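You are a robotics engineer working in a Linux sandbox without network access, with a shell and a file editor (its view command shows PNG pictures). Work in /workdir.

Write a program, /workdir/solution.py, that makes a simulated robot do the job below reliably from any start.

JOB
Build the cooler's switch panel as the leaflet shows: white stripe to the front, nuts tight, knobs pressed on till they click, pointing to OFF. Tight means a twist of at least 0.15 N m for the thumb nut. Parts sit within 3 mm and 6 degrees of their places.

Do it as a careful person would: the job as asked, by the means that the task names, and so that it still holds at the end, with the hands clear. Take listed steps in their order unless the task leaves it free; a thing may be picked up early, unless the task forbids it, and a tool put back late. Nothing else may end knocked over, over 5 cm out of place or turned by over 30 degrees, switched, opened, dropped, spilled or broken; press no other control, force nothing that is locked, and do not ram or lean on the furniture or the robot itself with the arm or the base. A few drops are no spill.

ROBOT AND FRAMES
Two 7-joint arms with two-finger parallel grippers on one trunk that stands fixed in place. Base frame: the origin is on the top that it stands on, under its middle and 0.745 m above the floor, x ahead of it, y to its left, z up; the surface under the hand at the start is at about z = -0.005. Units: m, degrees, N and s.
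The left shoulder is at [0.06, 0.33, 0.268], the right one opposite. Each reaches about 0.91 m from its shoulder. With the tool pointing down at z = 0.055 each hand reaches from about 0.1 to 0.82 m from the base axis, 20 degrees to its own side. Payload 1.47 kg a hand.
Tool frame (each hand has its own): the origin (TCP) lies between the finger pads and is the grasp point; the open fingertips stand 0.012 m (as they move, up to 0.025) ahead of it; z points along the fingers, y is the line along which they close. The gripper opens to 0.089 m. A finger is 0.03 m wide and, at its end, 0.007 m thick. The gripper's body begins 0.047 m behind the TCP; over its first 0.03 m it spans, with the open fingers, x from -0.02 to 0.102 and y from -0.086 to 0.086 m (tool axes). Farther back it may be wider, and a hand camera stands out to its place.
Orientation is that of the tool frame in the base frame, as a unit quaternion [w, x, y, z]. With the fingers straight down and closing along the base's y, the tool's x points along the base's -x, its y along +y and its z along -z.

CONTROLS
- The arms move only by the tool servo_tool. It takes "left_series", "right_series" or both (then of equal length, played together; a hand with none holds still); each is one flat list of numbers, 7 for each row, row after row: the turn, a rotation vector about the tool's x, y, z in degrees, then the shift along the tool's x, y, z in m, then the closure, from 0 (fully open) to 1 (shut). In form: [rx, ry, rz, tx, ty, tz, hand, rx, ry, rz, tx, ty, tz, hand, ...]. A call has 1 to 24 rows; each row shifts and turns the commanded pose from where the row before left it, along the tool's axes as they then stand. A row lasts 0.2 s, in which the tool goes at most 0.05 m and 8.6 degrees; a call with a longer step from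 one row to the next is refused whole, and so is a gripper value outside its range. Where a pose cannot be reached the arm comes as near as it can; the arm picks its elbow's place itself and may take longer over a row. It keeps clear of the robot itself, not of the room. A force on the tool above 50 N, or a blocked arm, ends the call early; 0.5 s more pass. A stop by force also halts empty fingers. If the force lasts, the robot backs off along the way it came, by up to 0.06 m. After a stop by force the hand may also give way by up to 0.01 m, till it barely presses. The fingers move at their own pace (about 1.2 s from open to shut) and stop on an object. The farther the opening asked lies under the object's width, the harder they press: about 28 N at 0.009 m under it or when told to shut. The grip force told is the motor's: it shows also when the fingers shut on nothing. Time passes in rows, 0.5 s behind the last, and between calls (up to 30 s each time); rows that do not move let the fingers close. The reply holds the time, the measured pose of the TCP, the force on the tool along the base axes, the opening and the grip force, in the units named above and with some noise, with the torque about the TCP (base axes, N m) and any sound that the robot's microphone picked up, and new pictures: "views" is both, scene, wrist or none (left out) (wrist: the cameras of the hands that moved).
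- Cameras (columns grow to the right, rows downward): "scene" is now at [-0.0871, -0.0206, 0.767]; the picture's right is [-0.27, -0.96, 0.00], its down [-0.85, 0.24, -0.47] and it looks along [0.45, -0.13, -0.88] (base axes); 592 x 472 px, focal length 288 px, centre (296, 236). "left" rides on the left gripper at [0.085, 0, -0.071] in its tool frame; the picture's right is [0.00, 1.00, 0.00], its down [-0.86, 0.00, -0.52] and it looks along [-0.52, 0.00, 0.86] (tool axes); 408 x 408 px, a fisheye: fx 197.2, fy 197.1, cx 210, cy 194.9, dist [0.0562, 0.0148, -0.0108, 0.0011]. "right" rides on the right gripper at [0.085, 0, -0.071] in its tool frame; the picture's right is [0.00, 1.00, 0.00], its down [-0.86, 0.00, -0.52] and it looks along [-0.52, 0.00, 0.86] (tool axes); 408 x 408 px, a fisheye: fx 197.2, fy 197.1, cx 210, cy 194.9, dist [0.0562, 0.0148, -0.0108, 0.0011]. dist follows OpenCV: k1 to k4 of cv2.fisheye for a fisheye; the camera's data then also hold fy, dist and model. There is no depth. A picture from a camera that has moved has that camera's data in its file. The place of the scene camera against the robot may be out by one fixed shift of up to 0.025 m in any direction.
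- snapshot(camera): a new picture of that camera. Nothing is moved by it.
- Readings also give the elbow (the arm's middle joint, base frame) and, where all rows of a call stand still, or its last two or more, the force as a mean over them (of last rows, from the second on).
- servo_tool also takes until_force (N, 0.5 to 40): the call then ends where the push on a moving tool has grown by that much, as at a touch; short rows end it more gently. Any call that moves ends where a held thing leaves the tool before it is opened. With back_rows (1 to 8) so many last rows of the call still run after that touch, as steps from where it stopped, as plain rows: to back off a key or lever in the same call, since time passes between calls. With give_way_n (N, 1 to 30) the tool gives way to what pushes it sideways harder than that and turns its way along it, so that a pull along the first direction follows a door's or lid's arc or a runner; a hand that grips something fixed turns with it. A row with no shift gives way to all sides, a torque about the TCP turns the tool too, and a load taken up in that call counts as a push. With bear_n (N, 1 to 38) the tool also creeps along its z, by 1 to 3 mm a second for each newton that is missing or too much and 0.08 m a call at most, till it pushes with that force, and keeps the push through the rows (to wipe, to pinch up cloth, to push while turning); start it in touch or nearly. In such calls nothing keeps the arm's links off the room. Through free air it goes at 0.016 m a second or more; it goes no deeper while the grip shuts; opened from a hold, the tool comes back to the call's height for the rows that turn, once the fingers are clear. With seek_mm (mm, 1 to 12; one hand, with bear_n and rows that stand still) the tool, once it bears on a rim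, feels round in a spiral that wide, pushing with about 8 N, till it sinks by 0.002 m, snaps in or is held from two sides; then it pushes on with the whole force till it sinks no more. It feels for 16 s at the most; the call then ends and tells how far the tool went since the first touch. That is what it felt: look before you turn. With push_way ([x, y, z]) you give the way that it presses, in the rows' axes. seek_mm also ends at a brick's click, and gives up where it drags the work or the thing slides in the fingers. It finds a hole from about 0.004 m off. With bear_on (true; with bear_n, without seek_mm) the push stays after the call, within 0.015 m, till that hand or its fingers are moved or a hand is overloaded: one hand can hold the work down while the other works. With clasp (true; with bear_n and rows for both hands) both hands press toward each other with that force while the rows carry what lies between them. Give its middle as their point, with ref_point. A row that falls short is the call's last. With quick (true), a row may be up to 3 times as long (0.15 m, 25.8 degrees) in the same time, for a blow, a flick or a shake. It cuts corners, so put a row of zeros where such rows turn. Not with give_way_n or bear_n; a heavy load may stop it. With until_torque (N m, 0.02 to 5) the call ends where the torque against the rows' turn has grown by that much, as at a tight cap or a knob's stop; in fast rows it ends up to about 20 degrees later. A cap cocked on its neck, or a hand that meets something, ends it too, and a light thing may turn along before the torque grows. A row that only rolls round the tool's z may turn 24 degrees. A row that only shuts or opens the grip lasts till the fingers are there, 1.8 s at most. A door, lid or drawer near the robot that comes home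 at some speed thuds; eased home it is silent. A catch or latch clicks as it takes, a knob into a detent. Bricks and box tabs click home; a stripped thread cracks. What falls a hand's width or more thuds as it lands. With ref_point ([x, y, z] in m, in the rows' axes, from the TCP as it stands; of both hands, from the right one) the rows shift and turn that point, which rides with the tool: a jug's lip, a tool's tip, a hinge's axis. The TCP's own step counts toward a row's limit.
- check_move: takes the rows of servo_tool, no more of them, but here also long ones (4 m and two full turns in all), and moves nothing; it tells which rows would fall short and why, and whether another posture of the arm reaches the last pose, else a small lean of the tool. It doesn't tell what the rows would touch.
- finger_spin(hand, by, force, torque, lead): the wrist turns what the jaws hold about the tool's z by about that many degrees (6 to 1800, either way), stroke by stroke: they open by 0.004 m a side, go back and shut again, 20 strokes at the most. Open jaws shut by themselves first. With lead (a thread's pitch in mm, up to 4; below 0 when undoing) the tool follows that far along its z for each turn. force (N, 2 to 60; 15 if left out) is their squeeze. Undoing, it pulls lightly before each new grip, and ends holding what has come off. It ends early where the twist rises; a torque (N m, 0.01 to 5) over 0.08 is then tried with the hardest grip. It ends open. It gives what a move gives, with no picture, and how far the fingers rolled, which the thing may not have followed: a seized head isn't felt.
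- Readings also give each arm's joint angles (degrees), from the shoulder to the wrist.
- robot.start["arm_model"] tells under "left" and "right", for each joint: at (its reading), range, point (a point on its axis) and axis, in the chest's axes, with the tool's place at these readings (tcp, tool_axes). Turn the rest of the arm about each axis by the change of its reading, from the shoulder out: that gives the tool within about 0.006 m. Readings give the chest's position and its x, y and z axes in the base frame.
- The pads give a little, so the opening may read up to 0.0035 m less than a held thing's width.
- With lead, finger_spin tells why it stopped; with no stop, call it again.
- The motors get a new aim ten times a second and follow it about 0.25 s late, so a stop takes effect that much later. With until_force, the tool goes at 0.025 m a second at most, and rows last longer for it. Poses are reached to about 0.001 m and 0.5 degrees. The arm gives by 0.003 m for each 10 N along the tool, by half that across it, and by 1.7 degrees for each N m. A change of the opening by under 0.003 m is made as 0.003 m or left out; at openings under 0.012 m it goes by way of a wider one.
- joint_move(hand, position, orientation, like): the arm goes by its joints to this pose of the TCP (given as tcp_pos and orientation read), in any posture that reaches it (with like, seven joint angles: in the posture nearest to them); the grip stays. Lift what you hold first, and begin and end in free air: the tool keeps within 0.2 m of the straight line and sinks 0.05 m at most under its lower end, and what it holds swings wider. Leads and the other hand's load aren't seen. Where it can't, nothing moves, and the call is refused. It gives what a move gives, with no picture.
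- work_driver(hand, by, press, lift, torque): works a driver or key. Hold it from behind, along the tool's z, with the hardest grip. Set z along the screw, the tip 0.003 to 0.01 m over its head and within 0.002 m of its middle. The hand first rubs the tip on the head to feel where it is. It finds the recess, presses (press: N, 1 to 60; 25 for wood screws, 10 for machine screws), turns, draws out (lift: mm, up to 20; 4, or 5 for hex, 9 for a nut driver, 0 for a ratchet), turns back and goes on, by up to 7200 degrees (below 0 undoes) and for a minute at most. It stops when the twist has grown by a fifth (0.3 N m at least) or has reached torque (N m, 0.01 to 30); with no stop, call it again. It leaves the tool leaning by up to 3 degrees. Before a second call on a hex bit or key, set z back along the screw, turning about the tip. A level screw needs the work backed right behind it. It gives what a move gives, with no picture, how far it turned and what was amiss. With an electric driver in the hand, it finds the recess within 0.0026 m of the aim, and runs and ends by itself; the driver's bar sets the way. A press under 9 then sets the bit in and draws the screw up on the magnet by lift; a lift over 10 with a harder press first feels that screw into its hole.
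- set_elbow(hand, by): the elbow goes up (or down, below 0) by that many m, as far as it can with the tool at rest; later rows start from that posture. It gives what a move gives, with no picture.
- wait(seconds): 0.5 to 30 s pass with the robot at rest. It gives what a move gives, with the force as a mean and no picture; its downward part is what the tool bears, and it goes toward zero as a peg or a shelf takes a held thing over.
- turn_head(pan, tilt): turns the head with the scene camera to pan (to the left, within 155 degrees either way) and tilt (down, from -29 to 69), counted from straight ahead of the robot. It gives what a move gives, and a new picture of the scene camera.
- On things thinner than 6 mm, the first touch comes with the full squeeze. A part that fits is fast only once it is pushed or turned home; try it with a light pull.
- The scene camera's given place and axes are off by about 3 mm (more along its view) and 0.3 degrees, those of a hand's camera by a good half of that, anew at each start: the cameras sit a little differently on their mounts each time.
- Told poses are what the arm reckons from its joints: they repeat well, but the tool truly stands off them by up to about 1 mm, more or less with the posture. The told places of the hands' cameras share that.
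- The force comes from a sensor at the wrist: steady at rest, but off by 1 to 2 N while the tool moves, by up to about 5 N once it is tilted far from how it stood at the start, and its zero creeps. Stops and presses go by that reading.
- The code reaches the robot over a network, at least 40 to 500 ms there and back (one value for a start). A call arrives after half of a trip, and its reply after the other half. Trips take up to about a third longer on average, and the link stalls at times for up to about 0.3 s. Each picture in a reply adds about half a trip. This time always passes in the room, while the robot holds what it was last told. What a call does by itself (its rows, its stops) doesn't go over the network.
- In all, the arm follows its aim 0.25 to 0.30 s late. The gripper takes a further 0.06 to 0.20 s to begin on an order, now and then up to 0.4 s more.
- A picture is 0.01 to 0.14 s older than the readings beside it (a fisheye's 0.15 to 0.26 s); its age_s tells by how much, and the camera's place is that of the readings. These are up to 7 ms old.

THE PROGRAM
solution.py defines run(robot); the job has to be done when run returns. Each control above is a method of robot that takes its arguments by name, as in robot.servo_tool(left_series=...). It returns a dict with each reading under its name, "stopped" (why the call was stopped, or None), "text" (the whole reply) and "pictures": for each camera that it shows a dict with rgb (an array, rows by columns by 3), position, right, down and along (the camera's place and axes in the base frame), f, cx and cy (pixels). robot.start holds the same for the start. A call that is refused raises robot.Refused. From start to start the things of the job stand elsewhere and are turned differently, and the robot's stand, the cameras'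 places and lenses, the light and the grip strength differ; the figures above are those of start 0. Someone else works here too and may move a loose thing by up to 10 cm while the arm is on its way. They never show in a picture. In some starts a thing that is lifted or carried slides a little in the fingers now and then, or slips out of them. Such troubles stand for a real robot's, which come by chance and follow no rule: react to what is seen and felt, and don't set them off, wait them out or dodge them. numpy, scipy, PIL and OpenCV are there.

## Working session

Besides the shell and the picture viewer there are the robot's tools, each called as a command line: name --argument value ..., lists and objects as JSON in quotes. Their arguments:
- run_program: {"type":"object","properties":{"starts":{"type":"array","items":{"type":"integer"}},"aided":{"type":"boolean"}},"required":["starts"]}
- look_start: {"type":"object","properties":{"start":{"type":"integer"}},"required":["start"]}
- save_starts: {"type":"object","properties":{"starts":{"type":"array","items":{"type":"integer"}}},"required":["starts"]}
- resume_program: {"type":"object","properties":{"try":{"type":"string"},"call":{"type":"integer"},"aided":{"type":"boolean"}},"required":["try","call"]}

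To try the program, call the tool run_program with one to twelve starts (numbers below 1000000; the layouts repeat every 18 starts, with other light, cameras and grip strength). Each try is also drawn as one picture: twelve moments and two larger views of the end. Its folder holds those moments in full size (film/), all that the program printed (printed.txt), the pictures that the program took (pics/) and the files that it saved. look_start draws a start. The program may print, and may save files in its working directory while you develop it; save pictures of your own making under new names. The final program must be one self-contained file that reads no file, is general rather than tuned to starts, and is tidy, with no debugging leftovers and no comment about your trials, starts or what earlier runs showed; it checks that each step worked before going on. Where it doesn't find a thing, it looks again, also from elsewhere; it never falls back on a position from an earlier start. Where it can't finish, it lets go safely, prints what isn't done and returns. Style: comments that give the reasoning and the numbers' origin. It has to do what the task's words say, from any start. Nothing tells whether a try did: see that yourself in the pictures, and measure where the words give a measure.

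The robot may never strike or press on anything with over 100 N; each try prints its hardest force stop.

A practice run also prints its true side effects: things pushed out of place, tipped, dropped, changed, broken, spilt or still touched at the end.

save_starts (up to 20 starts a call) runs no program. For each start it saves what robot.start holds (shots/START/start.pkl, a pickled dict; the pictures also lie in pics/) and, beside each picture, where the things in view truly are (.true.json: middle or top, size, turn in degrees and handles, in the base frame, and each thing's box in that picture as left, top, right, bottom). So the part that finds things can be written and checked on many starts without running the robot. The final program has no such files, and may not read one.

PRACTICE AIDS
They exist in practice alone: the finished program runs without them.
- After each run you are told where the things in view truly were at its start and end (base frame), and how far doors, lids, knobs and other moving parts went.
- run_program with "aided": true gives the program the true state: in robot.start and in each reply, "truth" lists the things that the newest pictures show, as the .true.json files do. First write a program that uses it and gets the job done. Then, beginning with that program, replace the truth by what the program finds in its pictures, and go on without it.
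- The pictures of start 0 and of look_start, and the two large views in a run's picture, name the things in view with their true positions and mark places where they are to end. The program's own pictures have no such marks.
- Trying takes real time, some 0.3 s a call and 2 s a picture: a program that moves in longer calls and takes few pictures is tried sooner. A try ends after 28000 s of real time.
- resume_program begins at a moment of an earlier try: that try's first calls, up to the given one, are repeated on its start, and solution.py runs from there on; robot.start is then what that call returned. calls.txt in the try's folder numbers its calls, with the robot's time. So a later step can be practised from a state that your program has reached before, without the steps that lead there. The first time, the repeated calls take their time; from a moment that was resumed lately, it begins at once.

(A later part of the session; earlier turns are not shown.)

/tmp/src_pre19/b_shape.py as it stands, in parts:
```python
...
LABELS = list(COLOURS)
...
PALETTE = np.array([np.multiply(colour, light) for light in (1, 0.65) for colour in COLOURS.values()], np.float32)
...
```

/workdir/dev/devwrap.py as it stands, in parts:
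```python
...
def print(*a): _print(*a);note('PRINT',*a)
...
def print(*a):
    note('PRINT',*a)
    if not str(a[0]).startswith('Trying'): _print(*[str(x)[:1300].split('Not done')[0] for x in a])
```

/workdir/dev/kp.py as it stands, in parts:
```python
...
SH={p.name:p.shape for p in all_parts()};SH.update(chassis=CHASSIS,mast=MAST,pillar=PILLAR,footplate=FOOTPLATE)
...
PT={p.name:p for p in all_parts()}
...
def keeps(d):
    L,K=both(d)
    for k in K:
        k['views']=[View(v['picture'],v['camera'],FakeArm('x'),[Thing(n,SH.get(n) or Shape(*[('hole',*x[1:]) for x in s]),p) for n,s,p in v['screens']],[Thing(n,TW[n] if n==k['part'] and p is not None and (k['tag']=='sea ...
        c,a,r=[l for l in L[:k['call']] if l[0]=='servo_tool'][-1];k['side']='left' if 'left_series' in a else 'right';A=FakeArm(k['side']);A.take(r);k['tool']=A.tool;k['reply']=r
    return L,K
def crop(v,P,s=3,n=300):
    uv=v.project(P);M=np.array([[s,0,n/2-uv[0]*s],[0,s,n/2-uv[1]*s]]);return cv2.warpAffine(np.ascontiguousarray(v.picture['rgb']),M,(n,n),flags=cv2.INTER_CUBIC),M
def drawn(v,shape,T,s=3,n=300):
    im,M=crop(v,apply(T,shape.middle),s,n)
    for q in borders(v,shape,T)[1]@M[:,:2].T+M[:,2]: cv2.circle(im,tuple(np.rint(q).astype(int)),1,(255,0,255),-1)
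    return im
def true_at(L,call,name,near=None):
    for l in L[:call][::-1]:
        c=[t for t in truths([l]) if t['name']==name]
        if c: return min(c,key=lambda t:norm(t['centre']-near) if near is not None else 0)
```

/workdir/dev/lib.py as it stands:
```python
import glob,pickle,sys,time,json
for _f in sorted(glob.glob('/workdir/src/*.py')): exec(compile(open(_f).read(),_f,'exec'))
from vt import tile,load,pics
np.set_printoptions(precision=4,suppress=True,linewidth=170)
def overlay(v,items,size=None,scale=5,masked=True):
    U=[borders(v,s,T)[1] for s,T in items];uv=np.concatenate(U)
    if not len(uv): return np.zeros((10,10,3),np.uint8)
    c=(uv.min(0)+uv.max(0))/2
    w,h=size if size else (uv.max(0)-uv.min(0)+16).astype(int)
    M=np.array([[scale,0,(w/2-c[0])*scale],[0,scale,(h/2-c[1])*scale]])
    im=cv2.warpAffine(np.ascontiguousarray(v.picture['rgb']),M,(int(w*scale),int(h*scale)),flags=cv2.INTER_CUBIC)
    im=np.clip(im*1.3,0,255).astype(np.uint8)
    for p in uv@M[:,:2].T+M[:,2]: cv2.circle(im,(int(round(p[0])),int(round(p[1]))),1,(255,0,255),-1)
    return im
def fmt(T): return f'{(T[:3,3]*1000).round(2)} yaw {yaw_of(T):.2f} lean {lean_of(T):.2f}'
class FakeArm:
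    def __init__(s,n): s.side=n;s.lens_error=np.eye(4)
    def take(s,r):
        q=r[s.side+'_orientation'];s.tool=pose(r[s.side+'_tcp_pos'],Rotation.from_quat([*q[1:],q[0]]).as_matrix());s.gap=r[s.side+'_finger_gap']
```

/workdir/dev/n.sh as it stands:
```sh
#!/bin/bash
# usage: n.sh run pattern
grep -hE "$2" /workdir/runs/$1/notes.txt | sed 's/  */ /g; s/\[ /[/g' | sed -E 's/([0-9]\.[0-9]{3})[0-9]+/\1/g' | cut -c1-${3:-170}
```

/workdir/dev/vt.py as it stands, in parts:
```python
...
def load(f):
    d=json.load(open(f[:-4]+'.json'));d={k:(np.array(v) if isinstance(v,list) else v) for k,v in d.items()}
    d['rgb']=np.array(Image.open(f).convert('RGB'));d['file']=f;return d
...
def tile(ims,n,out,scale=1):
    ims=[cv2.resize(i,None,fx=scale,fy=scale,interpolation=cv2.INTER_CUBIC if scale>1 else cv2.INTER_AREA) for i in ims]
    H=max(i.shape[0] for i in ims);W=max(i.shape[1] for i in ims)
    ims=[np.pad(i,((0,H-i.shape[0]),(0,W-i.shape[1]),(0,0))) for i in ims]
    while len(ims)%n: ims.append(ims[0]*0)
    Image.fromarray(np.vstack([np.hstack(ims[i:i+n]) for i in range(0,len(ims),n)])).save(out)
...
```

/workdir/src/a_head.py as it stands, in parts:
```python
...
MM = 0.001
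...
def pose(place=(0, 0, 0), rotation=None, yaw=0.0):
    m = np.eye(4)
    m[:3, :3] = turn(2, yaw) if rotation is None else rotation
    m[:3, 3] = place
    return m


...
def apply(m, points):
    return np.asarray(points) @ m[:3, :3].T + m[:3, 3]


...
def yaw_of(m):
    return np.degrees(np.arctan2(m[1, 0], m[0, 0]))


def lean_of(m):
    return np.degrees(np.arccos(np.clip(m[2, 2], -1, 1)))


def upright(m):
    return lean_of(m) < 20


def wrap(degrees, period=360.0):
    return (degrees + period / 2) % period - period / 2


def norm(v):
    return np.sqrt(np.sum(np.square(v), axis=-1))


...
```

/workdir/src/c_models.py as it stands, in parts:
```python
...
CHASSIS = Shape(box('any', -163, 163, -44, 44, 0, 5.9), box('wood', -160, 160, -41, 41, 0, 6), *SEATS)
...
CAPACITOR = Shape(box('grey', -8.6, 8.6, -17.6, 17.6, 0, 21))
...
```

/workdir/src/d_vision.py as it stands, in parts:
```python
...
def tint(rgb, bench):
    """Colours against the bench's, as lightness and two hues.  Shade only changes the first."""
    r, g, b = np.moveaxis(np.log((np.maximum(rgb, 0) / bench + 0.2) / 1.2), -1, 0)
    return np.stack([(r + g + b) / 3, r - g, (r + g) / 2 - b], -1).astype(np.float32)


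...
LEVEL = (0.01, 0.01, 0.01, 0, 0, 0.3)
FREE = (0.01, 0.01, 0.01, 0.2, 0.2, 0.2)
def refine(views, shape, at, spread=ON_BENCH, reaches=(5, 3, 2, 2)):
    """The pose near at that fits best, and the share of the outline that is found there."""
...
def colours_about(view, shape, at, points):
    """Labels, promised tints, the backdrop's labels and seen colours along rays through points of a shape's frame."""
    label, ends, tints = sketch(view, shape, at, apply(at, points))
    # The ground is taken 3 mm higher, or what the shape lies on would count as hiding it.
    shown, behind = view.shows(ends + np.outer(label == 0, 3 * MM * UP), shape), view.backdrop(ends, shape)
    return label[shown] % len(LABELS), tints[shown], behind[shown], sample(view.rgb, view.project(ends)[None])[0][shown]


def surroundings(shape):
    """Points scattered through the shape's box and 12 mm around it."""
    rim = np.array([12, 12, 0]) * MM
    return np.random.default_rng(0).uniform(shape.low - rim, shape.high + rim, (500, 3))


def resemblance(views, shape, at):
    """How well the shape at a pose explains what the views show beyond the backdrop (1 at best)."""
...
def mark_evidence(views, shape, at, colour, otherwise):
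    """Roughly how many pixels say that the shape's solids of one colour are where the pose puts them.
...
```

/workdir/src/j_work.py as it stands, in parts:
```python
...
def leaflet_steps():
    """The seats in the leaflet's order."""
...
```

```bash
cd /workdir/dev; cat rp.py | head -40; cat > t61.py <<'EOF'
from kp import *
import pickle
out=[]
for d in sorted(glob.glob('/workdir/runs/02[0-3]_*')):
    try: L,K=keeps(d.split('/')[-1])
    except Exception as e: print(d,e);continue
    for k in K:
        if k['tag']!='sits': continue
        p=PT[k['part']];V=k['views'];ch=[t.pose for t in V[0].neighbours if t.name=='chassis'][0]
        def ev(p,at):
            a,q=refine(V,p.shape,at,(0.001,0.001,0,0,0,0),(2,2));return resemblance(V,p.shape,at),q
        t=true_at(L,k['call'],k['part'],k['at'][:3,3]);off=norm((t['centre']-apply(k['at'],p.shape.middle))[:2]) if t else 9
        out.append((d[-11:],k['part'],off<0.004,*ev(p,k['at'])))
        # empty seats in the same views
        names=[s.name for s in leaflet_steps()]
        for s in leaflet_steps()[names.index(k['part'])+1:6]:
            out.append((d[-11:],s.name,False,*ev(PT[s.name],ch@pose(s.place))))
pickle.dump(out,open('/tmp/sits.pkl','wb'))
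EOF
time python t61.py; python - <<'EOF'
import pickle,numpy as np
o=pickle.load(open('/tmp/sits.pkl','rb'))
for n in dict.fromkeys(x[1] for x in o):
    for there in (True,False):
        a=np.array([x[3:] for x in o if x[1]==n and x[2]==there])
        if len(a): print(n,there,len(a),'res',np.percentile(a[:,0],[0,5,50,95,100]).round(2),'q',np.percentile(a[:,1],[0,5,50,95,100]).round(2))
EOF
```

```text
from lib import *
import lib
lib.note=lambda *a:None
class R:
    def __init__(s,start): s.start=start
def both(d):
    L=pickle.load(open(glob.glob(f'/workdir/runs/{d}')[-1]+'/log.pkl','rb'));return L if isinstance(L,tuple) else (L,[])
def logof(d): return both(d)[0]
def truths(L):
    out=[]
    for _,_,r in L:
        for t in r.get('truth',[]):
            if not any(t['name']==o['name'] and norm(np.array(t['centre'])-o['centre'])<0.005 for o in out): out.append(t)
    for t in out:
        T=pose([*t['centre'][:2],t['foot_top_z'][0]],yaw=t['yaw'])
        if 'switch' in t['name']: T=T@pose([0,-0.004,0])
        if 'chassis' in t['name']: T=T@pose([0,0,-0.006])
        t['T']=T
    return out
def replay(n):
    L=logof(f'01[01]_start{n}');rb=R(L[0][2]);room=Room(rb);first_look(rb,room)
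    views=[room.view(a.picture,a) for a in room.arms]
    for _,k,r in L[1:]:
        for a in room.arms: a.read(r)
        for a in room.arms:
            if a.side in r.get('pictures',{}): views.append(room.view(r['pictures'][a.side],a))
    return room,views,truths(L),L
ALL=[0,1,2,3,5,6,7,8,9,10,11,13,14,15,16,17]
if __name__=='__main__':
    E=[]
    for n in ALL:
        L=logof(f'01[01]_start{n}')
        for c,k,r in L:
            if c=='joint_move':
                s=k['hand'];q=np.array(r[s+'_joint angles']);d=norm(ball_centres(s,q)-ball_centres(s,np.array(k['like']))).max();E.append((d,norm(np.array(r[s+'_tcp_pos'])-k['position'])))
                if d>0.015: print(n,np.round(k['like']),np.round(q-k['like']),round(d,3))
    print(np.percentile(E,[50,90,100],axis=0))
    room,views,tr,L=replay(7)
    tile([v.picture['rgb'] for v in views],4,'/tmp/a.png')

yellow switch True 45 res [0.7  0.74 0.78 0.84 0.85] q [0.46 0.48 0.55 0.6  0.62]
black switch True 43 res [0.64 0.72 0.81 0.86 0.88] q [0.44 0.46 0.54 0.64 0.69]
black switch False 45 res [-0.02 -0.    0.06  0.13  0.27] q [0.11 0.14 0.2  0.26 0.32]
blue switch True 42 res [0.74 0.75 0.84 0.88 0.88] q [0.47 0.5  0.57 0.65 0.78]
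blue switch False 88 res [-0.02  0.01  0.1   0.15  0.21] q [0.1  0.13 0.21 0.29 0.34]
fuse holder True 38 res [0.61 0.75 0.83 0.88 0.89] q [0.46 0.52 0.66 0.81 0.85]
fuse holder False 130 res [0.01 0.09 0.21 0.33 0.37] q [0.   0.   0.28 0.47 0.83]
pilot lamp True 37 res [0.8  0.81 0.84 0.88 0.9 ] q [0.45 0.51 0.64 0.82 0.89]
pilot lamp False 168 res [0.08 0.12 0.24 0.43 0.47] q [0.   0.16 0.3  0.42 0.51]
capacitor True 37 res [0.04 0.12 0.26 0.44 0.65] q [0.3  0.35 0.53 0.68 0.74]
capacitor False 205 res [-0.19 -0.06  0.07  0.42  0.58] q [0.   0.2  0.43 0.68 0.9 ]
face plate True 35 res [0.54 0.57 0.64 0.73 0.76] q [0.36 0.58 0.75 0.84 0.85]
thumb nut True 67 res [0.54 0.69 0.81 0.84 0.86] q [0.6  0.7  0.9  0.96 1.  ]
thumb nut False 1 res [0.84 0.84 0.84 0.84 0.84] q [0.89 0.89 0.89 0.89 0.89]
pointer knob True 93 res [0.65 0.72 0.82 0.87 0.88] q [0.27 0.76 0.93 0.98 0.99]
pointer knob False 4 res [0.65 0.67 0.79 0.83 0.83] q [0.27 0.35 0.87 0.95 0.95]
real	0m40.808s
user	0m38.752s
sys	0m1.827s
```

```bash
cd /workdir/dev; cat > t62.py <<'EOF'
from kp import *
ims=[]
for d in ['023_start102','023_start96','023_start93','023_start99']:
    L,K=keeps(d)
    for name in ('pilot lamp','capacitor'):
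        k=next(k for k in K if k['tag']=='sits' and k['part']==name);ch=[t.pose for t in k['views'][0].neighbours if t.name=='chassis'][0]
        P=apply(ch,[-0.11,0,0.022])
        for v in (k['views']*2)[:2]: ims.append(crop(v,P,3.2*norm(v.eye-P)/0.2,240)[0])
tile(ims,4,'/tmp/a.png')
EOF
python t62.py
```

```text
(no output)
```

View /tmp/a.png

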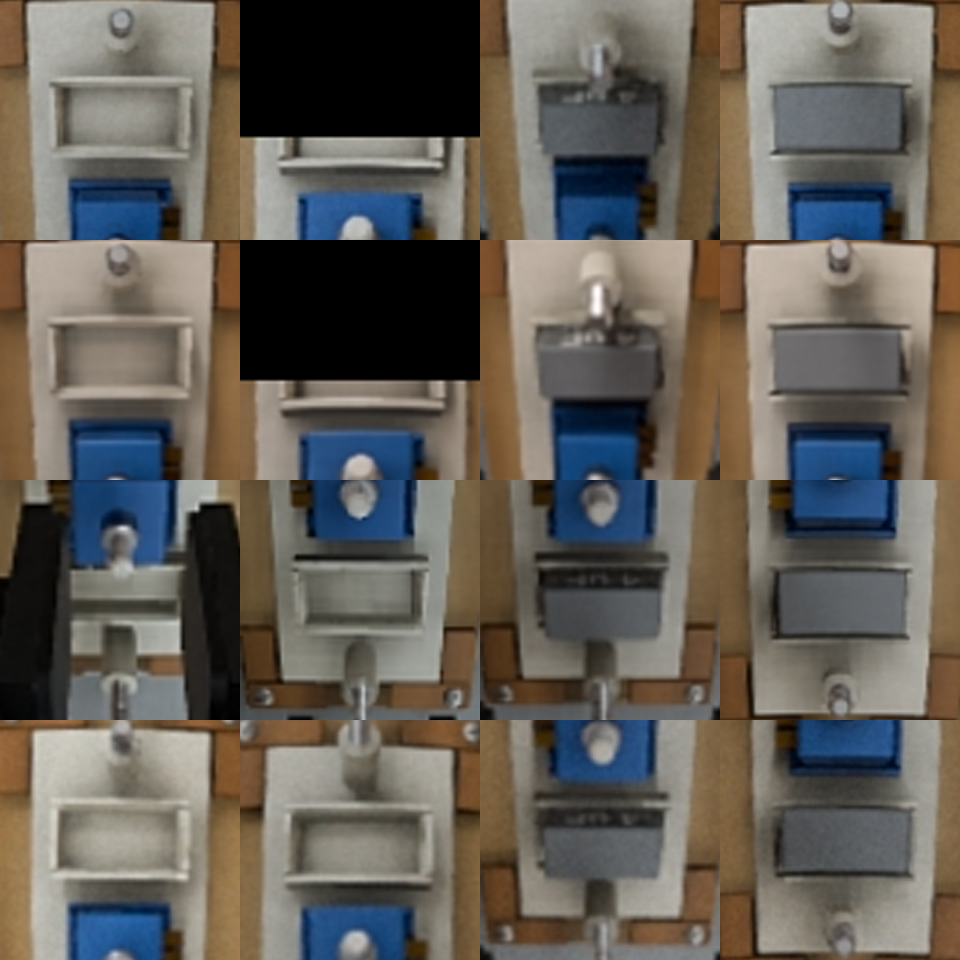

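```bash
cd /workdir/dev; cat > t63.py <<'EOF'
from kp import *
import pickle
def shade(views, shape, at):
    ratios = []
    for view in views:
        label, _, behind, rgb = colours_about(view, shape, at, surroundings(shape))
        own, deck = rgb[label > 0], rgb[(label == 0) & (behind == LABELS.index('cream'))]
        if min(len(own), len(deck)) > 20:
            ratios.append(np.median(own[:, 0]) / np.percentile(deck[:, 0],PC))
    return np.median(ratios) if ratios else np.nan
out=[]
for d in sorted(glob.glob('/workdir/runs/02[0-3]_*')):
    L,K=keeps(d.split('/')[-1]);there=False
    for k in K:
        if not (k['tag']=='sits' or k['tag']=='seat' and k['part']=='face plate') : continue
        if k['tag']=='sits' and k['part']=='face plate': break
        V=k['views'];ch=[t.pose for t in V[0].neighbours if t.name=='chassis'][0];at=ch@pose([-0.11,0,0.011])
        t=true_at(L,k['call'],'capacitor');there=bool(t) and norm(t['centre']-apply(at,CAPACITOR.middle))<0.005
        r=[]
        for PC in (50,75): r.append(shade(V,SH['capacitor'],at))
        out.append((k['part'] if there else 'no',*r))
for n in dict.fromkeys(x[0] for x in out):
    a=np.array([x[1:] for x in out if x[0]==n]);print(n,len(a),np.isnan(a[:,0]).sum(),np.nanpercentile(a,[0,5,50,95,100],axis=0).T.round(2))
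EOF
python t63.py; cd ..; for r in runs/02[023]_*; do grep -B1 "sits face plate" $r/notes.txt | head -1; done | sed 's/  */ /g; s/\[ /[/g' | awk '{print $2,$3,$6,$7,$8,$9,$10}' | cut -c1-40 | sort -k3 -n | awk '{printf "%s | ", $0}'
```

```text
no 205 35 [[0.56 0.7  0.87 1.03 1.27]
 [0.52 0.63 0.77 0.89 0.99]]
capacitor 37 0 [[0.58 0.6  0.67 0.73 0.81]
 [0.45 0.5  0.54 0.61 0.8 ]]
face plate 55 1 [[0.54 0.56 0.64 0.86 1.06]
 [0.45 0.49 0.56 0.66 0.8 ]]
touch 3 -1.1043] [0.5 0.1 2.1] T[-1.0 | touch 3 -0.8705] [-1. 0.4 1.5] T[-0.3 | touch 3 -0.8379] [0.1 0. 0.5] T[-0.2 | touch 3 -0.8312] [-1. -0.9 1.2] T[0.3 | touch 3 -0.7263] [0. -0.2 0.6] T[-0.9 | touch 3 -0.6213] [0.3 0.3 0. ] | touch 3 -0.5454] [-0.1 0.4 0.7] T[-0.1 | touch 3 -0.5423] [0.5 0. 0.5] T[-0.4 | touch 3 -0.4717] [-0.6 0.1 0.4] T[-0.2 | touch 3 -0.355 ] [0. 0.3 0.5] | touch 3 -0.3197] [0.6 -0.1 0.8] T[0.6 | touch 3 -0.2845] [-0.4 -1. 0.5] T[-0.1 | touch 3 -0.2771] [0.4 0. 0.1] T[0.0 | touch 3 -0.2664] [-0.2 -0.4 0.5] T[0.1 | touch 3 -0.2417] [-0.1 -0.5 -0.9] T[0.8 | touch 3 -0.2201] [-0.3 -1.1 -1.2] T[-0.6 | touch 3 -0.1793] [-0.5 -1. 0.1] T[0.6 | touch 3 -0.1283] [0. -0.1 0.5] T[1.0 | touch 3 -0.0957] [0. 0.8 0.2] T[1.2 | seek [-0.6556 [0.5 0.1 0.4] stopped in | seek [2.8302 [0.4 -0.8 0.7] stopped in | touch 3 0.0525] [-0.1 0.5 -0.3] T[0.0 | touch 3 0.0662] [0. -0.1 -0.1] T[0.3 | touch 3 0.1222] [-0.2 -0.3 -0.8] T[-0.1 | touch 3 0.1775] [-0.7 0.2 0.6] T[0.6 | touch 3 0.2179] [0.1 -0.3 0.1] T[0.2 | touch 3 0.2185] [-0.1 -0.4 0.9] T[0.5 | touch 3 0.2421] [0.1 0. -0.4] T[0.2 | touch 3 0.2448] [0.6 0.7 0.7] T[-1.1 | touch 3 0.4022] [0. -0.9 2.2] T[0.9 | touch 3 1.0925] [0.4 -0.1 -0.9] T[-0.3 | touch 3 2.1802] [0.3 0.7 -0.5] T[0.6 | 
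```

```bash
cd /workdir/dev; cat > t63.py <<'EOF'
from kp import *
import pickle
def shade(views, shape, at):
    r = []
    for view in views:
        label, _, behind, rgb = colours_about(view, shape, at, surroundings(shape))
        own, deck = rgb[label > 0], rgb[(label == 0) & (behind == LABELS.index('cream'))]
        if min(len(own), len(deck)) > 20:
            r.append([*tint(np.median(own,0),np.percentile(deck,75,axis=0)),len(own),len(deck)])
    return r
out=[]
for d in sorted(glob.glob('/workdir/runs/02[0-3]_*')):
    L,K=keeps(d.split('/')[-1]);there=False
    for k in K:
        if not (k['tag']=='sits' or k['tag']=='seat' and k['part']=='face plate') : continue
        if k['tag']=='sits' and k['part']=='face plate': break
        V=k['views'];ch=[t.pose for t in V[0].neighbours if t.name=='chassis'][0];at=ch@pose([-0.11,0,0.011])
        t=true_at(L,k['call'],'capacitor');there=bool(t) and norm(t['centre']-apply(at,CAPACITOR.middle))<0.005
        r=shade(V,SH['capacitor'],at)
        if r: out.append((k['part'] if there else 'no',*np.mean(r,0),d[-8:],k['call']))
pickle.dump(out,open('/tmp/cap.pkl','wb'))
for n in dict.fromkeys(x[0] for x in out):
    a=np.array([x[1:4] for x in out if x[0]==n]);a=np.c_[a,a[:,0]+3*a[:,2]];print(n,len(a));print(np.percentile(a,[0,2,10,50,90,98,100],axis=0).T.round(2))
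print([x for x in out if x[0]!='no' and x[1]+3*x[3]>-0.6])
EOF
python t63.py | sed -E 's/np.float(32|64)//g; s/([0-9]\.[0-9]{2})[0-9]+/\1/g'
```

```text
no 170
[[-0.56 -0.5  -0.34 -0.23 -0.13 -0.06 -0.03]
 [-0.01 -0.01  0.    0.01  0.03  0.06  0.08]
 [-0.    0.01  0.02  0.03  0.07  0.09  0.11]
 [-0.31 -0.29 -0.23 -0.12 -0.05 -0.02  0.16]]
capacitor 37
[[-0.57 -0.53 -0.47 -0.44 -0.36 -0.3  -0.17]
 [-0.06 -0.06 -0.05 -0.03 -0.02 -0.02 -0.01]
 [-0.11 -0.11 -0.1  -0.08 -0.06 -0.04 -0.01]
 [-0.84 -0.82 -0.75 -0.69 -0.57 -0.44 -0.2 ]]
face plate 54
[[-0.57 -0.56 -0.5  -0.42 -0.31 -0.25 -0.17]
 [-0.09 -0.07 -0.05 -0.03 -0.02 -0.01 -0.01]
 [-0.16 -0.13 -0.1  -0.08 -0.05 -0.03 -0.01]
 [-0.84 -0.8  -0.74 -0.64 -0.53 -0.49 -0.19]]
[('capacitor', (-0.35), (-0.02), (-0.05), (164.5), (162.0), '_start59', 246), ('face plate', (-0.43), (-0.01), (-0.05), (180.0), (99.5), '_start59', 251), ('capacitor', (-0.35), (-0.03), (-0.07), (165.5), (166.5), '_start61', 250), ('face plate', (-0.41), (-0.02), (-0.05), (185.0), (100.0), '_start61', 255), ('face plate', (-0.36), (-0.02), (-0.07), (172.5), (160.0), '_start63', 257), ('face plate', (-0.34), (-0.03), (-0.07), (188.0), (89.0), '_start64', 215), ('capacitor', (-0.36), (-0.03), (-0.06), (166.0), (167.5), '_start65', 206), ('face plate', (-0.40), (-0.02), (-0.04), (187.5), (98.5), '_start65', 211), ('capacitor', (-0.41), (-0.03), (-0.06), (184.5), (143.0), '_start68', 223), ('capacitor', (-0.36), (-0.02), (-0.06), (166.0), (168.0), '_start85', 318), ('face plate', (-0.40), (-0.01), (-0.03), (191.5), (105.0), '_start85', 330), ('face plate', (-0.36), (-0.02), (-0.05), (178.0), (81.0), '_start85', 364), ('face plate', (-0.36), (-0.02), (-0.05), (195.5), (104.0), '_start85', 383), ('face plate', (-0.25), (-0.05), (-0.09), (103.0), (138.0), '_start85',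 401), ('face plate', (-0.39), (-0.02), (-0.04), (185.0), (99.5), '_start85', 437), ('face plate', (-0.32), (-0.02), (-0.05), (192.5), (119.5), '_start85', 455), ('face plate', (-0.41), (-0.01), (-0.03), (186.5), (99.5), '_start85', 497), ('capacitor', (-0.34), (-0.02), (-0.08), (163.5), (170.5), '_start88', 420), ('face plate', (-0.35), (-0.03), (-0.06), (185.5), (90.0), 'start100', 228), ('face plate', (-0.32), (-0.03), (-0.08), (151.0), (194.0), 'start102', 296), ('face plate', (-0.29), (-0.02), (-0.06), (115.0), (99.0), 'start102', 416), ('face plate', (-0.30), (-0.03), (-0.08), (163.0), (110.0), 'start102', 498), ('capacitor', (-0.17), (-0.01), (-0.00), (168.0), (165.0), '_start95', 391), ('face plate', (-0.17), (-0.01), (-0.00), (183.0), (99.5), '_start95', 396), ('face plate', (-0.28), (-0.03), (-0.07), (148.0), (197.0), '_start98', 263)]
```

```bash
cd /workdir/dev; ./n.sh 023_start95 "capacitor|PRINT" 150 | grep -v cand; cat > t62.py <<'EOF'
from kp import *
ims=[]
for d in ['023_start95']:
    L,K=keeps(d)
    for name in ('pilot lamp','capacitor'):
        k=[k for k in K if k['tag']=='sits' and k['part']==name][-1];ch=[t.pose for t in k['views'][0].neighbours if t.name=='chassis'][0]
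        P=apply(ch,[-0.11,0,0.022])
        for v in (k['views']*2)[:2]: ims.append(crop(v,P,3.2*norm(v.eye-P)/0.2,240)[0])
tile(ims,4,'/tmp/a.png')
EOF
python t62.py
```

```text
[130/231#46] found capacitor 0.246 <[132.3 -371.9 -1.6] y-2.2 l0.0> T[180.7 409.9 1.6 y10.2 l0]
[172/256#62] PRINT Trying again: the yellow switch slipped out of the fingers.
[587/560#281] PRINT Trying again: no hand can bring what looks like the capacitor to its seat.
[731/666#337] found capacitor 0.229 <[520. 232.5 -1.6] y46.4 l0.0> T[-207.0 -194.5 1.6 y-38.4 l0]
[731/666#337] PRINT Trying again: no hand can bring what looks like the capacitor to its seat.
[790/707#361] found capacitor 0.342 <[312.3 38.9 -1.6] y9.2 l0.0> T[0.7 -0.9 1.6 y-1.2 l0]
[790/707#361] PLAN capacitor left 64.24 True <[0. 0. 36.5] y-0.0 l180.0> [39. -6. 11. 144. 2. 43. 57.] [70. 16. -2. 115. 1. 48. 24.]
[804/715#367] measure capacitor 2 0.410 0 <[312.9 38.9 -2. ] y5.9 l0.0> 0.797 3.326 T[0.1 -0.9 2.0 y2.1 l0]
[813/720#372] grip capacitor 0.036 [0.703 0.743 0.875] [-1.7 0.2 1.2]
[844/750#391] sits capacitor 0.301 2.699e-14 T[-1.0 -0.4 1.5 y1.8 l0]
[1127/1039#534] PRINT Trying again: the thumb nut slipped out of the fingers.
[1738/1748#848] PRINT The panel is built.
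```

View /tmp/a.png

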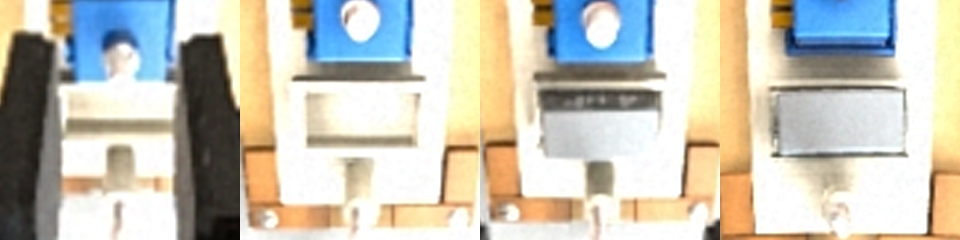

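```bash
cd /workdir/dev; cat > t64.py <<'EOF'
from kp import *
out=[]
for d in sorted(glob.glob('/workdir/runs/02[0-3]_*')):
    L,K=keeps(d.split('/')[-1])
    for k in [k for k in K if k['tag']=='seat' and k['part']=='face plate'][:3]:
        V=k['views'];ch=[t.pose for t in V[0].neighbours if t.name=='chassis'][0];ch=refine(V,CHASSIS,ch,LEVEL,(4,2,1.5))[0]
        for s in leaflet_steps()[:5]:
            p=PT[s.name];at=ch@pose(s.place);t=true_at(L,k['call'],s.name)
            a,q=refine(V,p.shape,at,FREE,(3,2,2))
            out.append((s.name,t['tilt']<4 and norm((t['centre']-apply(at,p.shape.middle)))<0.004,resemblance(V,p.shape,at),q,lean_of(a),d[-8:]))
for n in dict.fromkeys(x[0] for x in out):
    a=np.array([x[2:5] for x in out if x[0]==n and x[1]]);print(n,len(a),np.percentile(a,[0,5,50,95,100],axis=0).T.round(2).tolist())
for x in out:
    if not x[1]: print(x[0],np.round(x[2:5],2),x[5])
EOF
python t64.py
```

```text
yellow switch 47 [[0.64, 0.69, 0.79, 0.84, 0.85], [0.47, 0.49, 0.57, 0.66, 0.72], [0.04, 0.18, 0.89, 4.39, 6.54]]
black switch 47 [[0.7, 0.74, 0.84, 0.88, 0.9], [0.44, 0.49, 0.56, 0.63, 0.65], [0.11, 0.23, 0.67, 1.27, 2.39]]
blue switch 44 [[0.76, 0.78, 0.84, 0.88, 0.91], [0.44, 0.53, 0.6, 0.67, 0.76], [0.03, 0.37, 0.93, 3.95, 4.81]]
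fuse holder 47 [[0.7, 0.73, 0.82, 0.88, 0.9], [0.48, 0.57, 0.68, 0.8, 0.82], [0.14, 0.4, 2.1, 4.25, 8.29]]
pilot lamp 44 [[0.79, 0.8, 0.88, 0.91, 0.92], [0.44, 0.5, 0.61, 0.79, 0.83], [0.63, 1.07, 3.13, 6.71, 8.64]]
blue switch [0.69 0.53 1.82] start102
pilot lamp [0.78 0.48 7.12] start102
blue switch [0.73 0.39 2.02] start102
pilot lamp [0.66 0.43 4.79] start102
blue switch [0.77 0.48 1.85] start102
pilot lamp [0.64 0.33 4.36] start102
```

```bash
cd /workdir; cat > dev/tr.sh <<'EOF'
#!/bin/bash
for r in /workdir/runs/$1_*; do grep -E "PRINT Try|seek|twisted|REFUSAL|SHORT" $r/notes.txt | sed -E 's/^\[[0-9]+\/[0-9]+#([0-9]+)\] (PRINT Trying again: )?/\1 /; s/  */ /g' | cut -c1-90 | sed "s/^/${r##*start} /"; done
EOF
chmod +x dev/tr.sh; dev/tr.sh 023 | grep -v "^102"; echo; grep -h "measure" runs/023_*/notes.txt | sed -E 's/^\[[^]]*\] measure //' | awk '{n=$1; s=($2 ~ /^[0-9]/)? $3 : $4; print n, s}' | sort -k1,1 -k2,2n | awk '{a[$1]=a[$1]" "substr($2,1,4); c[$1]++} END{for(k in a) print k, c[k], substr(a[k],1,60)}'
```

```text
100 60 the black switch slipped out of the fingers.
100 497 seek [-0.4687 -0.4981 0.5999] [-0.7 -0.5 0.8] stopped in row 3 (left hand): it sank an
100 633 seek [ 0.247 -0.4131 0.9292] [ 0.5 -0.1 1. ] stopped in row 3 (right hand): it sank an
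103 545 seek [0.0381 0.219 1.2273] [0.4 0.9 1.3] stopped in row 3 (left hand): it sank and bea
92 77 seek [-0.7411 0.2262 4.317 ] [ 8.9 -12.4 6.5] None T[-5.4 -5.1 0.8 y179.8 l1]
92 78 the black switch stops 4 mm too high.
92 276 seek [ 2.8302 1.8882 -0.2394] [ 0.4 -0.8 0.7] stopped in row 3 (left hand): it sank an
92 510 seek [-0.2143 1.2332 -1.762 ] [-0.3 0. 1.5] stopped in row 3 (right hand): it sank and
93 231 the face plate slipped out of the fingers.
93 288 the fingers shut to 0 mm, which is not the width of the thumb nut.
93 523 seek [-1.4758 -0.0602 0.256 ] [-0.3 0.8 0.8] stopped in row 3 (right hand): it sank an
93 587 seek [-0.2863 0.271 0.2114] [-0.1 0.4 0.6] stopped in row 3 (right hand): it sank and 
95 62 the yellow switch slipped out of the fingers.
95 281 no hand can bring what looks like the capacitor to its seat.
95 337 no hand can bring what looks like the capacitor to its seat.
95 534 the thumb nut slipped out of the fingers.
95 753 seek [-0.5458 -0.6691 1.1248] [-1.1 -0.1 0.8] stopped in row 3 (right hand): it sank a
96 527 SHORT [62. 33. 17. 92. 5. 62. 64.] left hand would fall short: row 3, 4 (row 3: the ar
96 529 the left hand does not reach far enough.
96 559 seek [ 0.4866 -0.2772 1.313 ] [ 0.7 -0.7 1.2] stopped in row 3 (right hand): it sank a
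97 81 the fingers shut to 0 mm, which is not the width of the black switch.
97 103 the left arm has no clear way.
97 529 seek [ 0.5889 -0.0325 0.8104] [-0.7 -0.7 1.3] stopped in row 3 (right hand): it sank a
97 592 seek [-0.4909 1.3145 1.1204] [-0.9 -0.1 1.5] stopped in row 3 (right hand): it sank an
97 652 seek [-0.5543 0.0982 0.4496] [-0.4 -0.2 1.1] stopped in row 3 (right hand): it sank an
98 102 the fingers shut to 0 mm, which is not the width of the blue switch.
98 594 seek [ 2.5684 -0.7215 1.0522] [-2.5 4.1 7.7] None T[0.4 -0.1 1.6 y-0.1 l0]
99 465 seek [-0.9818 0.8149 0.1466] [-1.6 -5. 10.2] None T[-0.5 0.4 1.2 y-0.0 l0]
99 539 seek [ 3.3647 -2.5329 0.6092] [-1.2 -1.2 1.4] stopped in row 3 (right hand): it sank a

[998/1009#478] 1  [
[984/1030#490] 1  [0.5
[866/942#523] 1  -0.0
[814/880#491] 1  [-0.
[623/653#381] 1  [
[613/640#373] 1  [
[1173/1275#592] 1  1.31
[1063/1083#510] 1  1.23
[704/812#429] 1  [
[643/662#328] 1  [
[556/521#276] 1  2.83
[1395/1360#660] 1  [-0.
[1113/1228#559] 1  0.48
[1056/1132#529] 1  0.58
[833/927#457] 1  [
[809/939#483] 1  [
[782/757#378] 1  [-0.
[1124/1294#633] 1  0.24
capacitor 15  0.22 0.37 0.38 0.41 0.41 0.49 0.51 0.53 0.57 0.61 0.63 0.63
[902/953#451] 1  [
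[807/872#486] 1  [-0.
[712/819#434] 1  [
[660/686#334] 1  [-0.
[1568/1559#753] 1  -0.6
[1447/1764#842] 1  0.42
[1378/1679#796] 1  [
[1285/1403#652] 1  0.09
[1174/1403#679] 1  [
[998/1048#500] 1  [-0.
[897/1001#497] 1  -0.4
[1089/1005#509] 1  [-0.
[1069/1197#545] 1  0.21
yellow 15  0.37 0.48 0.52 0.56 0.56 0.58 0.58 0.59 0.60 0.60 0.62 0.64
[817/946#488] 1  [
[1551/1885#907] 1  -0.5
[1385/1687#801] 1  [
[825/918#451] 1  [
[773/747#373] 1  [-0.
[551/569#327] 1  [-0.
[530/597#332] 1  [
thumb 53  0 0.40 0.46 0.48 0.50 0.52 0.54 0.54 0.55 0.55 0.55 0.56 0.
[966/1056#587] 1  0.27
[856/969#482] 1  2.54
[706/784#398] 1  -0.5
[652/671#333] 1  [-1.
[1198/1441#703] 1  [0.7
[1092/1265#611] 1  [0.8
[866/939#437] 1  [1.2
[736/812#421] 1  [-0.
[631/736#383] 1  [
[538/610#339] 1  [
pointer 73  0.38 0.50 0.52 0.53 0.54 0.55 0.58 0.61 0.61 0.62 0.65 0.66
[669/697#340] 1  [
[560/622#350] 1  [0.1
[778/788#394] 1  [-0.
[743/820#426] 1  [-1.
[642/709#361] 1  -0.8
[632/690#351] 1  [-0.
[1662/2001#980] 1  0.48
fuse 12  0.58 0.58 0.59 0.62 0.63 0.65 0.65 0.67 0.69 0.69 0.72 0.85
black 20  0 0.39 0.56 0.58 0.58 0.62 0.63 0.64 0.67 0.67 0.68 0.69 0.
[940/1074#539] 1  3.36
[874/948#442] 1  [0.7
pilot 12  0.47 0.57 0.58 0.58 0.58 0.59 0.62 0.63 0.64 0.67 0.67 0.68
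face 18  0.33 0.35 0.39 0.42 0.43 0.43 0.45 0.45 0.45 0.45 0.45 0.46
blue 14  0 0.51 0.53 0.53 0.56 0.57 0.57 0.59 0.59 0.60 0.65 0.65 0.
[929/1049#523] 1  0.07
[734/842#449] 1  [0.2
[624/727#377] 1  [0.7
[1097/1013#514] 1  [-0.
```

```bash
cd /workdir/dev; ./n.sh 023_start92 "black" 150 | grep -v cand; cat > t62.py <<'EOF'
from kp import *
ims=[]
L,K=keeps('023_start92');p=PT['black switch']
for k in [k for k in K if k['tag']=='measure' and k['part']=='black switch'][:2]:
    print([round(mark_evidence(k['views'],p.shape,k['at']@pose(yaw=y),'brass','bench'),1) for y in (0,90,180,270)])
    for v in (k['views']*2)[:2]: ims.append(drawn(v,p.shape,k['at'],3.2*norm(v.eye-k['at'][:3,3])/0.2,260))
tile(ims,4,'/tmp/a.png')
EOF
python t62.py
```

```text
[40/80#19] found black switch 0.610 <[104.7 -19. -4.6] y111.0 l0.0> T[1.1 0.5 1.6 y-0.0 l0]
[120/208#51] PLAN black switch left 254.5 True <[0. -3.1 37.9] y-90.0 l165.0> [59. -13. 12. 152. 26. 44. 73.] [73. 52. -10. 59. -7. 75. -69.]
[133/214#55] measure black switch 1 0.763 0 <[104.8 -19.3 -4.6] y-68.3 l0.0> 0.319 179.3 T[-6.7 -2.2 1.6 y179.3 l0]
[133/215#55] PLAN black switch right 245.2 True <[0. 3.1 37.9] y90.0 l165.0> [98. -11. -27. 147. 8. 53. 45.] [44. -9. -26. 144. -12. 58. -17.]
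[142/220#59] measure black switch 1 0.758 0 <[105.2 -19.8 -4.6] y-68.4 l0.0> 0.576 0.122 T[-7.1 -1.8 1.6 y179.4 l0]
[151/224#64] grip black switch 0.03 [0.342 -0.102 -0.814] [0.4 0.4 0.3]
[189/259#78] PRINT Trying again: the black switch stops 4 mm too high.
[214/278#91] PLAN black switch right 107.3 True <[0. 0. 34.9] y90.0 l180.0> [74. 6. 4. 130. -1. 44. -4.] [22. -20. -10. 157. -5. 43. -26.]
[224/284#97] measure black switch 2 0.740 0 <[158.8 111.3 -4.1] y171.8 l0.0> 0.817 179.9 T[0.8 0.8 1.1 y0.2 l0]
[224/285#97] PLAN black switch right 121.7 True <[0. 0. 35.1] y-0.0 l180.0> [83. 6. -6. 130. 1. 44. -95.] [12. -20. 0. 157. 0. 43. 60.]
[236/292#103] measure black switch 2 0.677 0 <[159.1 111.4 -4.4] y172.4 l0.0> 0.411 0.626 T[0.5 0.8 1.4 y-0.4 l0]
[245/296#108] grip black switch 0.026 [-0.206 -0.023 1.427] [0. 0.1 0.6]
[275/319#125] sits black switch 0.83 1.298e-14 T[0.4 0.8 -1.0 y0.3 l0]
[np.float64(3.2), np.float64(-9.8), np.float64(0.0), np.float64(-11.8)]
[np.float64(1.3), np.float64(-10.5), np.float64(0.0), np.float64(-11.6)]
```

View /tmp/a.png

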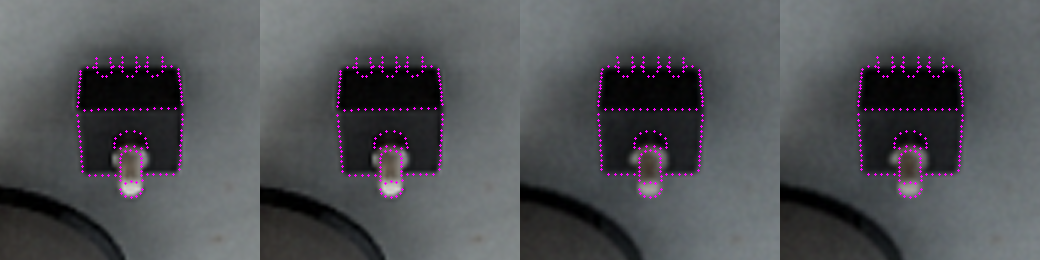

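```bash
cd /workdir/dev; cat > t65.py <<'EOF'
from kp import *
def ev(views, shape, at, colour, otherwise, W):
    k, total = np.flatnonzero(shape.label == LABELS.index(colour)), np.zeros(len(W))
    spread = np.random.default_rng(0).uniform(-0.7, 0.7, (40, 1, 3))
    points = (shape.centre[k] + spread * shape.half[k]).reshape(-1, 3)
    plain = LABELS.index(otherwise)
    way = tint(PALETTE[shape.label[k[0]]], PALETTE[plain])
    for view in views:
        label, _, _, rgb = colours_about(view, shape, at, np.concatenate([points, surroundings(shape)]))
        if (label == plain).sum() > 10:
            found = tint(rgb[label == shape.label[k[0]]], np.maximum(np.median(rgb[label == plain], 0), 1))
            scale = view.picture['f'] / norm(view.eye - at[:3, 3]) * MM
            for i,w in enumerate(W):
                g=way*[w,1,1]
                total[i] += np.clip(found @ g / (way @ g) - 0.2, -0.2, 1).sum() * scale ** 2
    return total
W=(1,0.3,0.1,0.03);out={}
for d in sorted(glob.glob('/workdir/runs/02[0-3]_*')):
    L,K=keeps(d.split('/')[-1])
    for k in K:
        if k['tag'] not in('measure','sits') or not('switch' in k['part'] or 'plate' in k['part']): continue
        p=PT[k['part']];t=true_at(L,k['call'],k['part'],k['at'][:3,3]);at=k['at']
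        if not t or t['tilt']>3 or not upright(at) or norm((t['T']-at)[:2,3])>0.005 or abs(wrap(t['yaw']-yaw_of(at),180))>10: continue
        if abs(wrap(t['yaw']-yaw_of(at)))>90: at=at@pose(yaw=180)
        m=ev(k['views'],p.shape,at,*p.marks[0],W)-ev(k['views'],p.shape,at@pose(yaw=180),*p.marks[0],W)
        out.setdefault((k['part'],k['tag']),[]).append(m)
        if m.min()<0.5: print(d[-11:],k['call'],k['part'],k['tag'],len(k['views']),m.round(1))
for n,a in out.items(): print(n,len(a),np.percentile(a,[0,5,50],axis=0).T.round(1).tolist())
EOF
python t65.py
```

```text
020_start58 219 face plate measure 2 [0. 0. 0. 0.]
020_start58 241 face plate sits 2 [0. 0. 0. 0.]
020_start59 257 face plate measure 2 [0. 0. 0. 0.]
020_start59 277 face plate sits 2 [0. 0. 0. 0.]
020_start61 65 black switch measure 1 [-11.2   7.7  14.1  16.4]
020_start61 67 black switch measure 1 [-10.4   7.7  13.8  16.1]
020_start61 261 face plate measure 2 [0. 0. 0. 0.]
020_start61 281 face plate sits 2 [0. 0. 0. 0.]
020_start62 374 face plate measure 2 [0. 0. 0. 0.]
020_start62 407 face plate measure 2 [0. 0. 0. 0.]
020_start62 433 face plate measure 2 [0. 0. 0. 0.]
020_start62 455 face plate sits 2 [0. 0. 0. 0.]
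020_start63 263 face plate measure 2 [0. 0. 0. 0.]
020_start63 285 face plate sits 2 [0. 0. 0. 0.]
020_start64 221 face plate measure 2 [0. 0. 0. 0.]
020_start64 239 face plate sits 2 [0. 0. 0. 0.]
020_start65 217 face plate measure 2 [0. 0. 0. 0.]
020_start65 239 face plate sits 2 [0. 0. 0. 0.]
020_start68 234 face plate measure 2 [0. 0. 0. 0.]
020_start68 253 face plate sits 2 [0. 0. 0. 0.]
021_start67 260 blue switch measure 1 [50.5 14.9  3.6 -0.4]
021_start69 453 face plate measure 2 [0. 0. 0. 0.]
021_start69 472 face plate sits 2 [0. 0. 0. 0.]
021_start70 489 face plate measure 2 [0. 0. 0. 0.]
021_start70 519 face plate measure 2 [0. 0. 0. 0.]
021_start70 548 face plate measure 2 [0. 0. 0. 0.]
021_start70 566 face plate sits 2 [0. 0. 0. 0.]
021_start75 562 face plate measure 2 [0. 0. 0. 0.]
021_start77 396 face plate measure 2 [0. 0. 0. 0.]
021_start77 418 face plate sits 2 [0. 0. 0. 0.]
022_start80 712 face plate measure 2 [0. 0. 0. 0.]
022_start80 743 face plate measure 2 [0. 0. 0. 0.]
022_start80 765 face plate sits 2 [0. 0. 0. 0.]
022_start81 369 face plate measure 2 [0. 0. 0. 0.]
022_start81 390 face plate sits 2 [0. 0. 0. 0.]
022_start82 293 face plate measure 2 [0. 0. 0. 0.]
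022_start82 315 face plate sits 2 [0. 0. 0. 0.]
022_start83 582 face plate measure 2 [0. 0. 0. 0.]
022_start83 604 face plate sits 2 [0. 0. 0. 0.]
022_start84 470 face plate measure 2 [0. 0. 0. 0.]
022_start84 488 face plate sits 2 [0. 0. 0. 0.]
022_start85 336 face plate measure 2 [0. 0. 0. 0.]
022_start85 503 face plate measure 2 [0. 0. 0. 0.]
022_start85 523 face plate sits 2 [0. 0. 0. 0.]
022_start86 606 face plate measure 2 [0. 0. 0. 0.]
022_start86 638 face plate measure 2 [0. 0. 0. 0.]
022_start86 658 face plate sits 2 [0. 0. 0. 0.]
022_start87 372 face plate measure 2 [0. 0. 0. 0.]
022_start87 394 face plate sits 2 [0. 0. 0. 0.]
022_start88 433 face plate measure 2 [0. 0. 0. 0.]
022_start88 453 face plate sits 2 [0. 0. 0. 0.]
022_start89 336 face plate measure 2 [0. 0. 0. 0.]
022_start89 372 face plate measure 2 [0. 0. 0. 0.]
022_start89 391 face plate sits 2 [0. 0. 0. 0.]
022_start90 437 face plate measure 2 [0. 0. 0. 0.]
022_start90 455 face plate sits 2 [0. 0. 0. 0.]
022_start91 287 face plate measure 2 [0. 0. 0. 0.]
022_start91 553 face plate measure 2 [0. 0. 0. 0.]
022_start91 575 face plate sits 2 [0. 0. 0. 0.]
23_start100 234 face plate measure 2 [0. 0. 0. 0.]
23_start100 256 face plate sits 2 [0. 0. 0. 0.]
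23_start101 219 face plate measure 2 [0. 0. 0. 0.]
23_start101 241 face plate sits 2 [0. 0. 0. 0.]
23_start102 302 face plate measure 2 [0. 0. 0. 0.]
23_start102 343 face plate measure 2 [0. 0. 0. 0.]
23_start102 384 face plate measure 2 [0. 0. 0. 0.]
23_start102 422 face plate measure 2 [0. 0. 0. 0.]
23_start102 464 face plate measure 2 [0. 0. 0. 0.]
23_start102 505 face plate measure 2 [0. 0. 0. 0.]
23_start102 529 face plate sits 2 [0. 0. 0. 0.]
23_start103 225 face plate measure 2 [0. 0. 0. 0.]
23_start103 246 face plate sits 2 [0. 0. 0. 0.]
023_start92 55 black switch measure 1 [-3.2 14.9 21.1 23.3]
023_start92 59 black switch measure 1 [-1.3 14.8 20.2 22. ]
023_start92 258 face plate measure 2 [0. 0. 0. 0.]
023_start92 282 face plate sits 2 [0. 0. 0. 0.]
023_start93 225 face plate measure 2 [0. 0. 0. 0.]
023_start93 251 face plate measure 2 [0. 0. 0. 0.]
023_start93 273 face plate sits 2 [0. 0. 0. 0.]
023_start94 233 face plate measure 2 [0. 0. 0. 0.]
023_start94 255 face plate sits 2 [0. 0. 0. 0.]
023_start95 402 face plate measure 2 [0. 0. 0. 0.]
023_start95 421 face plate sits 2 [0. 0. 0. 0.]
023_start96 221 face plate measure 2 [0. 0. 0. 0.]
023_start96 243 face plate sits 2 [0. 0. 0. 0.]
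023_start97 72 black switch measure 1 [-10.4   9.4  16.1  18.2]
023_start97 74 black switch measure 1 [-12.4   9.   16.2  18.4]
023_start97 277 face plate measure 2 [0. 0. 0. 0.]
023_start97 299 face plate sits 2 [0. 0. 0. 0.]
023_start98 269 face plate measure 2 [0. 0. 0. 0.]
023_start98 289 face plate sits 2 [0. 0. 0. 0.]
023_start99 219 face plate measure 2 [0. 0. 0. 0.]
023_start99 237 face plate sits 2 [0. 0. 0. 0.]
('yellow switch', 'measure') 69 [[7.1, 87.1, 199.4], [42.3, 95.7, 200.0], [54.3, 96.7, 201.2], [58.7, 96.9, 199.4]]
('yellow switch', 'sits') 45 [[99.8, 125.8, 227.8], [75.6, 104.8, 189.3], [67.4, 99.4, 175.6], [64.3, 96.4, 169.9]]
('black switch', 'measure') 80 [[-12.4, -3.6, 191.1], [7.7, 14.5, 193.6], [13.8, 20.0, 194.8], [16.1, 21.8, 194.8]]
('black switch', 'sits') 43 [[1.9, 106.4, 217.3], [23.9, 96.2, 173.4], [27.3, 89.0, 158.5], [21.6, 85.1, 152.9]]
('blue switch', 'measure') 64 [[33.0, 69.8, 209.1], [14.9, 58.3, 193.1], [3.6, 61.3, 187.7], [-0.4, 62.3, 187.9]]
('blue switch', 'sits') 42 [[147.4, 160.2, 193.1], [99.0, 119.1, 154.4], [83.1, 102.9, 142.2], [77.3, 97.0, 137.4]]
('face plate', 'measure') 51 [[0.0, 0.0, 0.0], [0.0, 0.0, 0.0], [0.0, 0.0, 0.0], [0.0, 0.0, 0.0]]
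('face plate', 'sits') 35 [[0.0, 0.0, 0.0], [0.0, 0.0, 0.0], [0.0, 0.0, 0.0], [0.0, 0.0, 0.0]]
```

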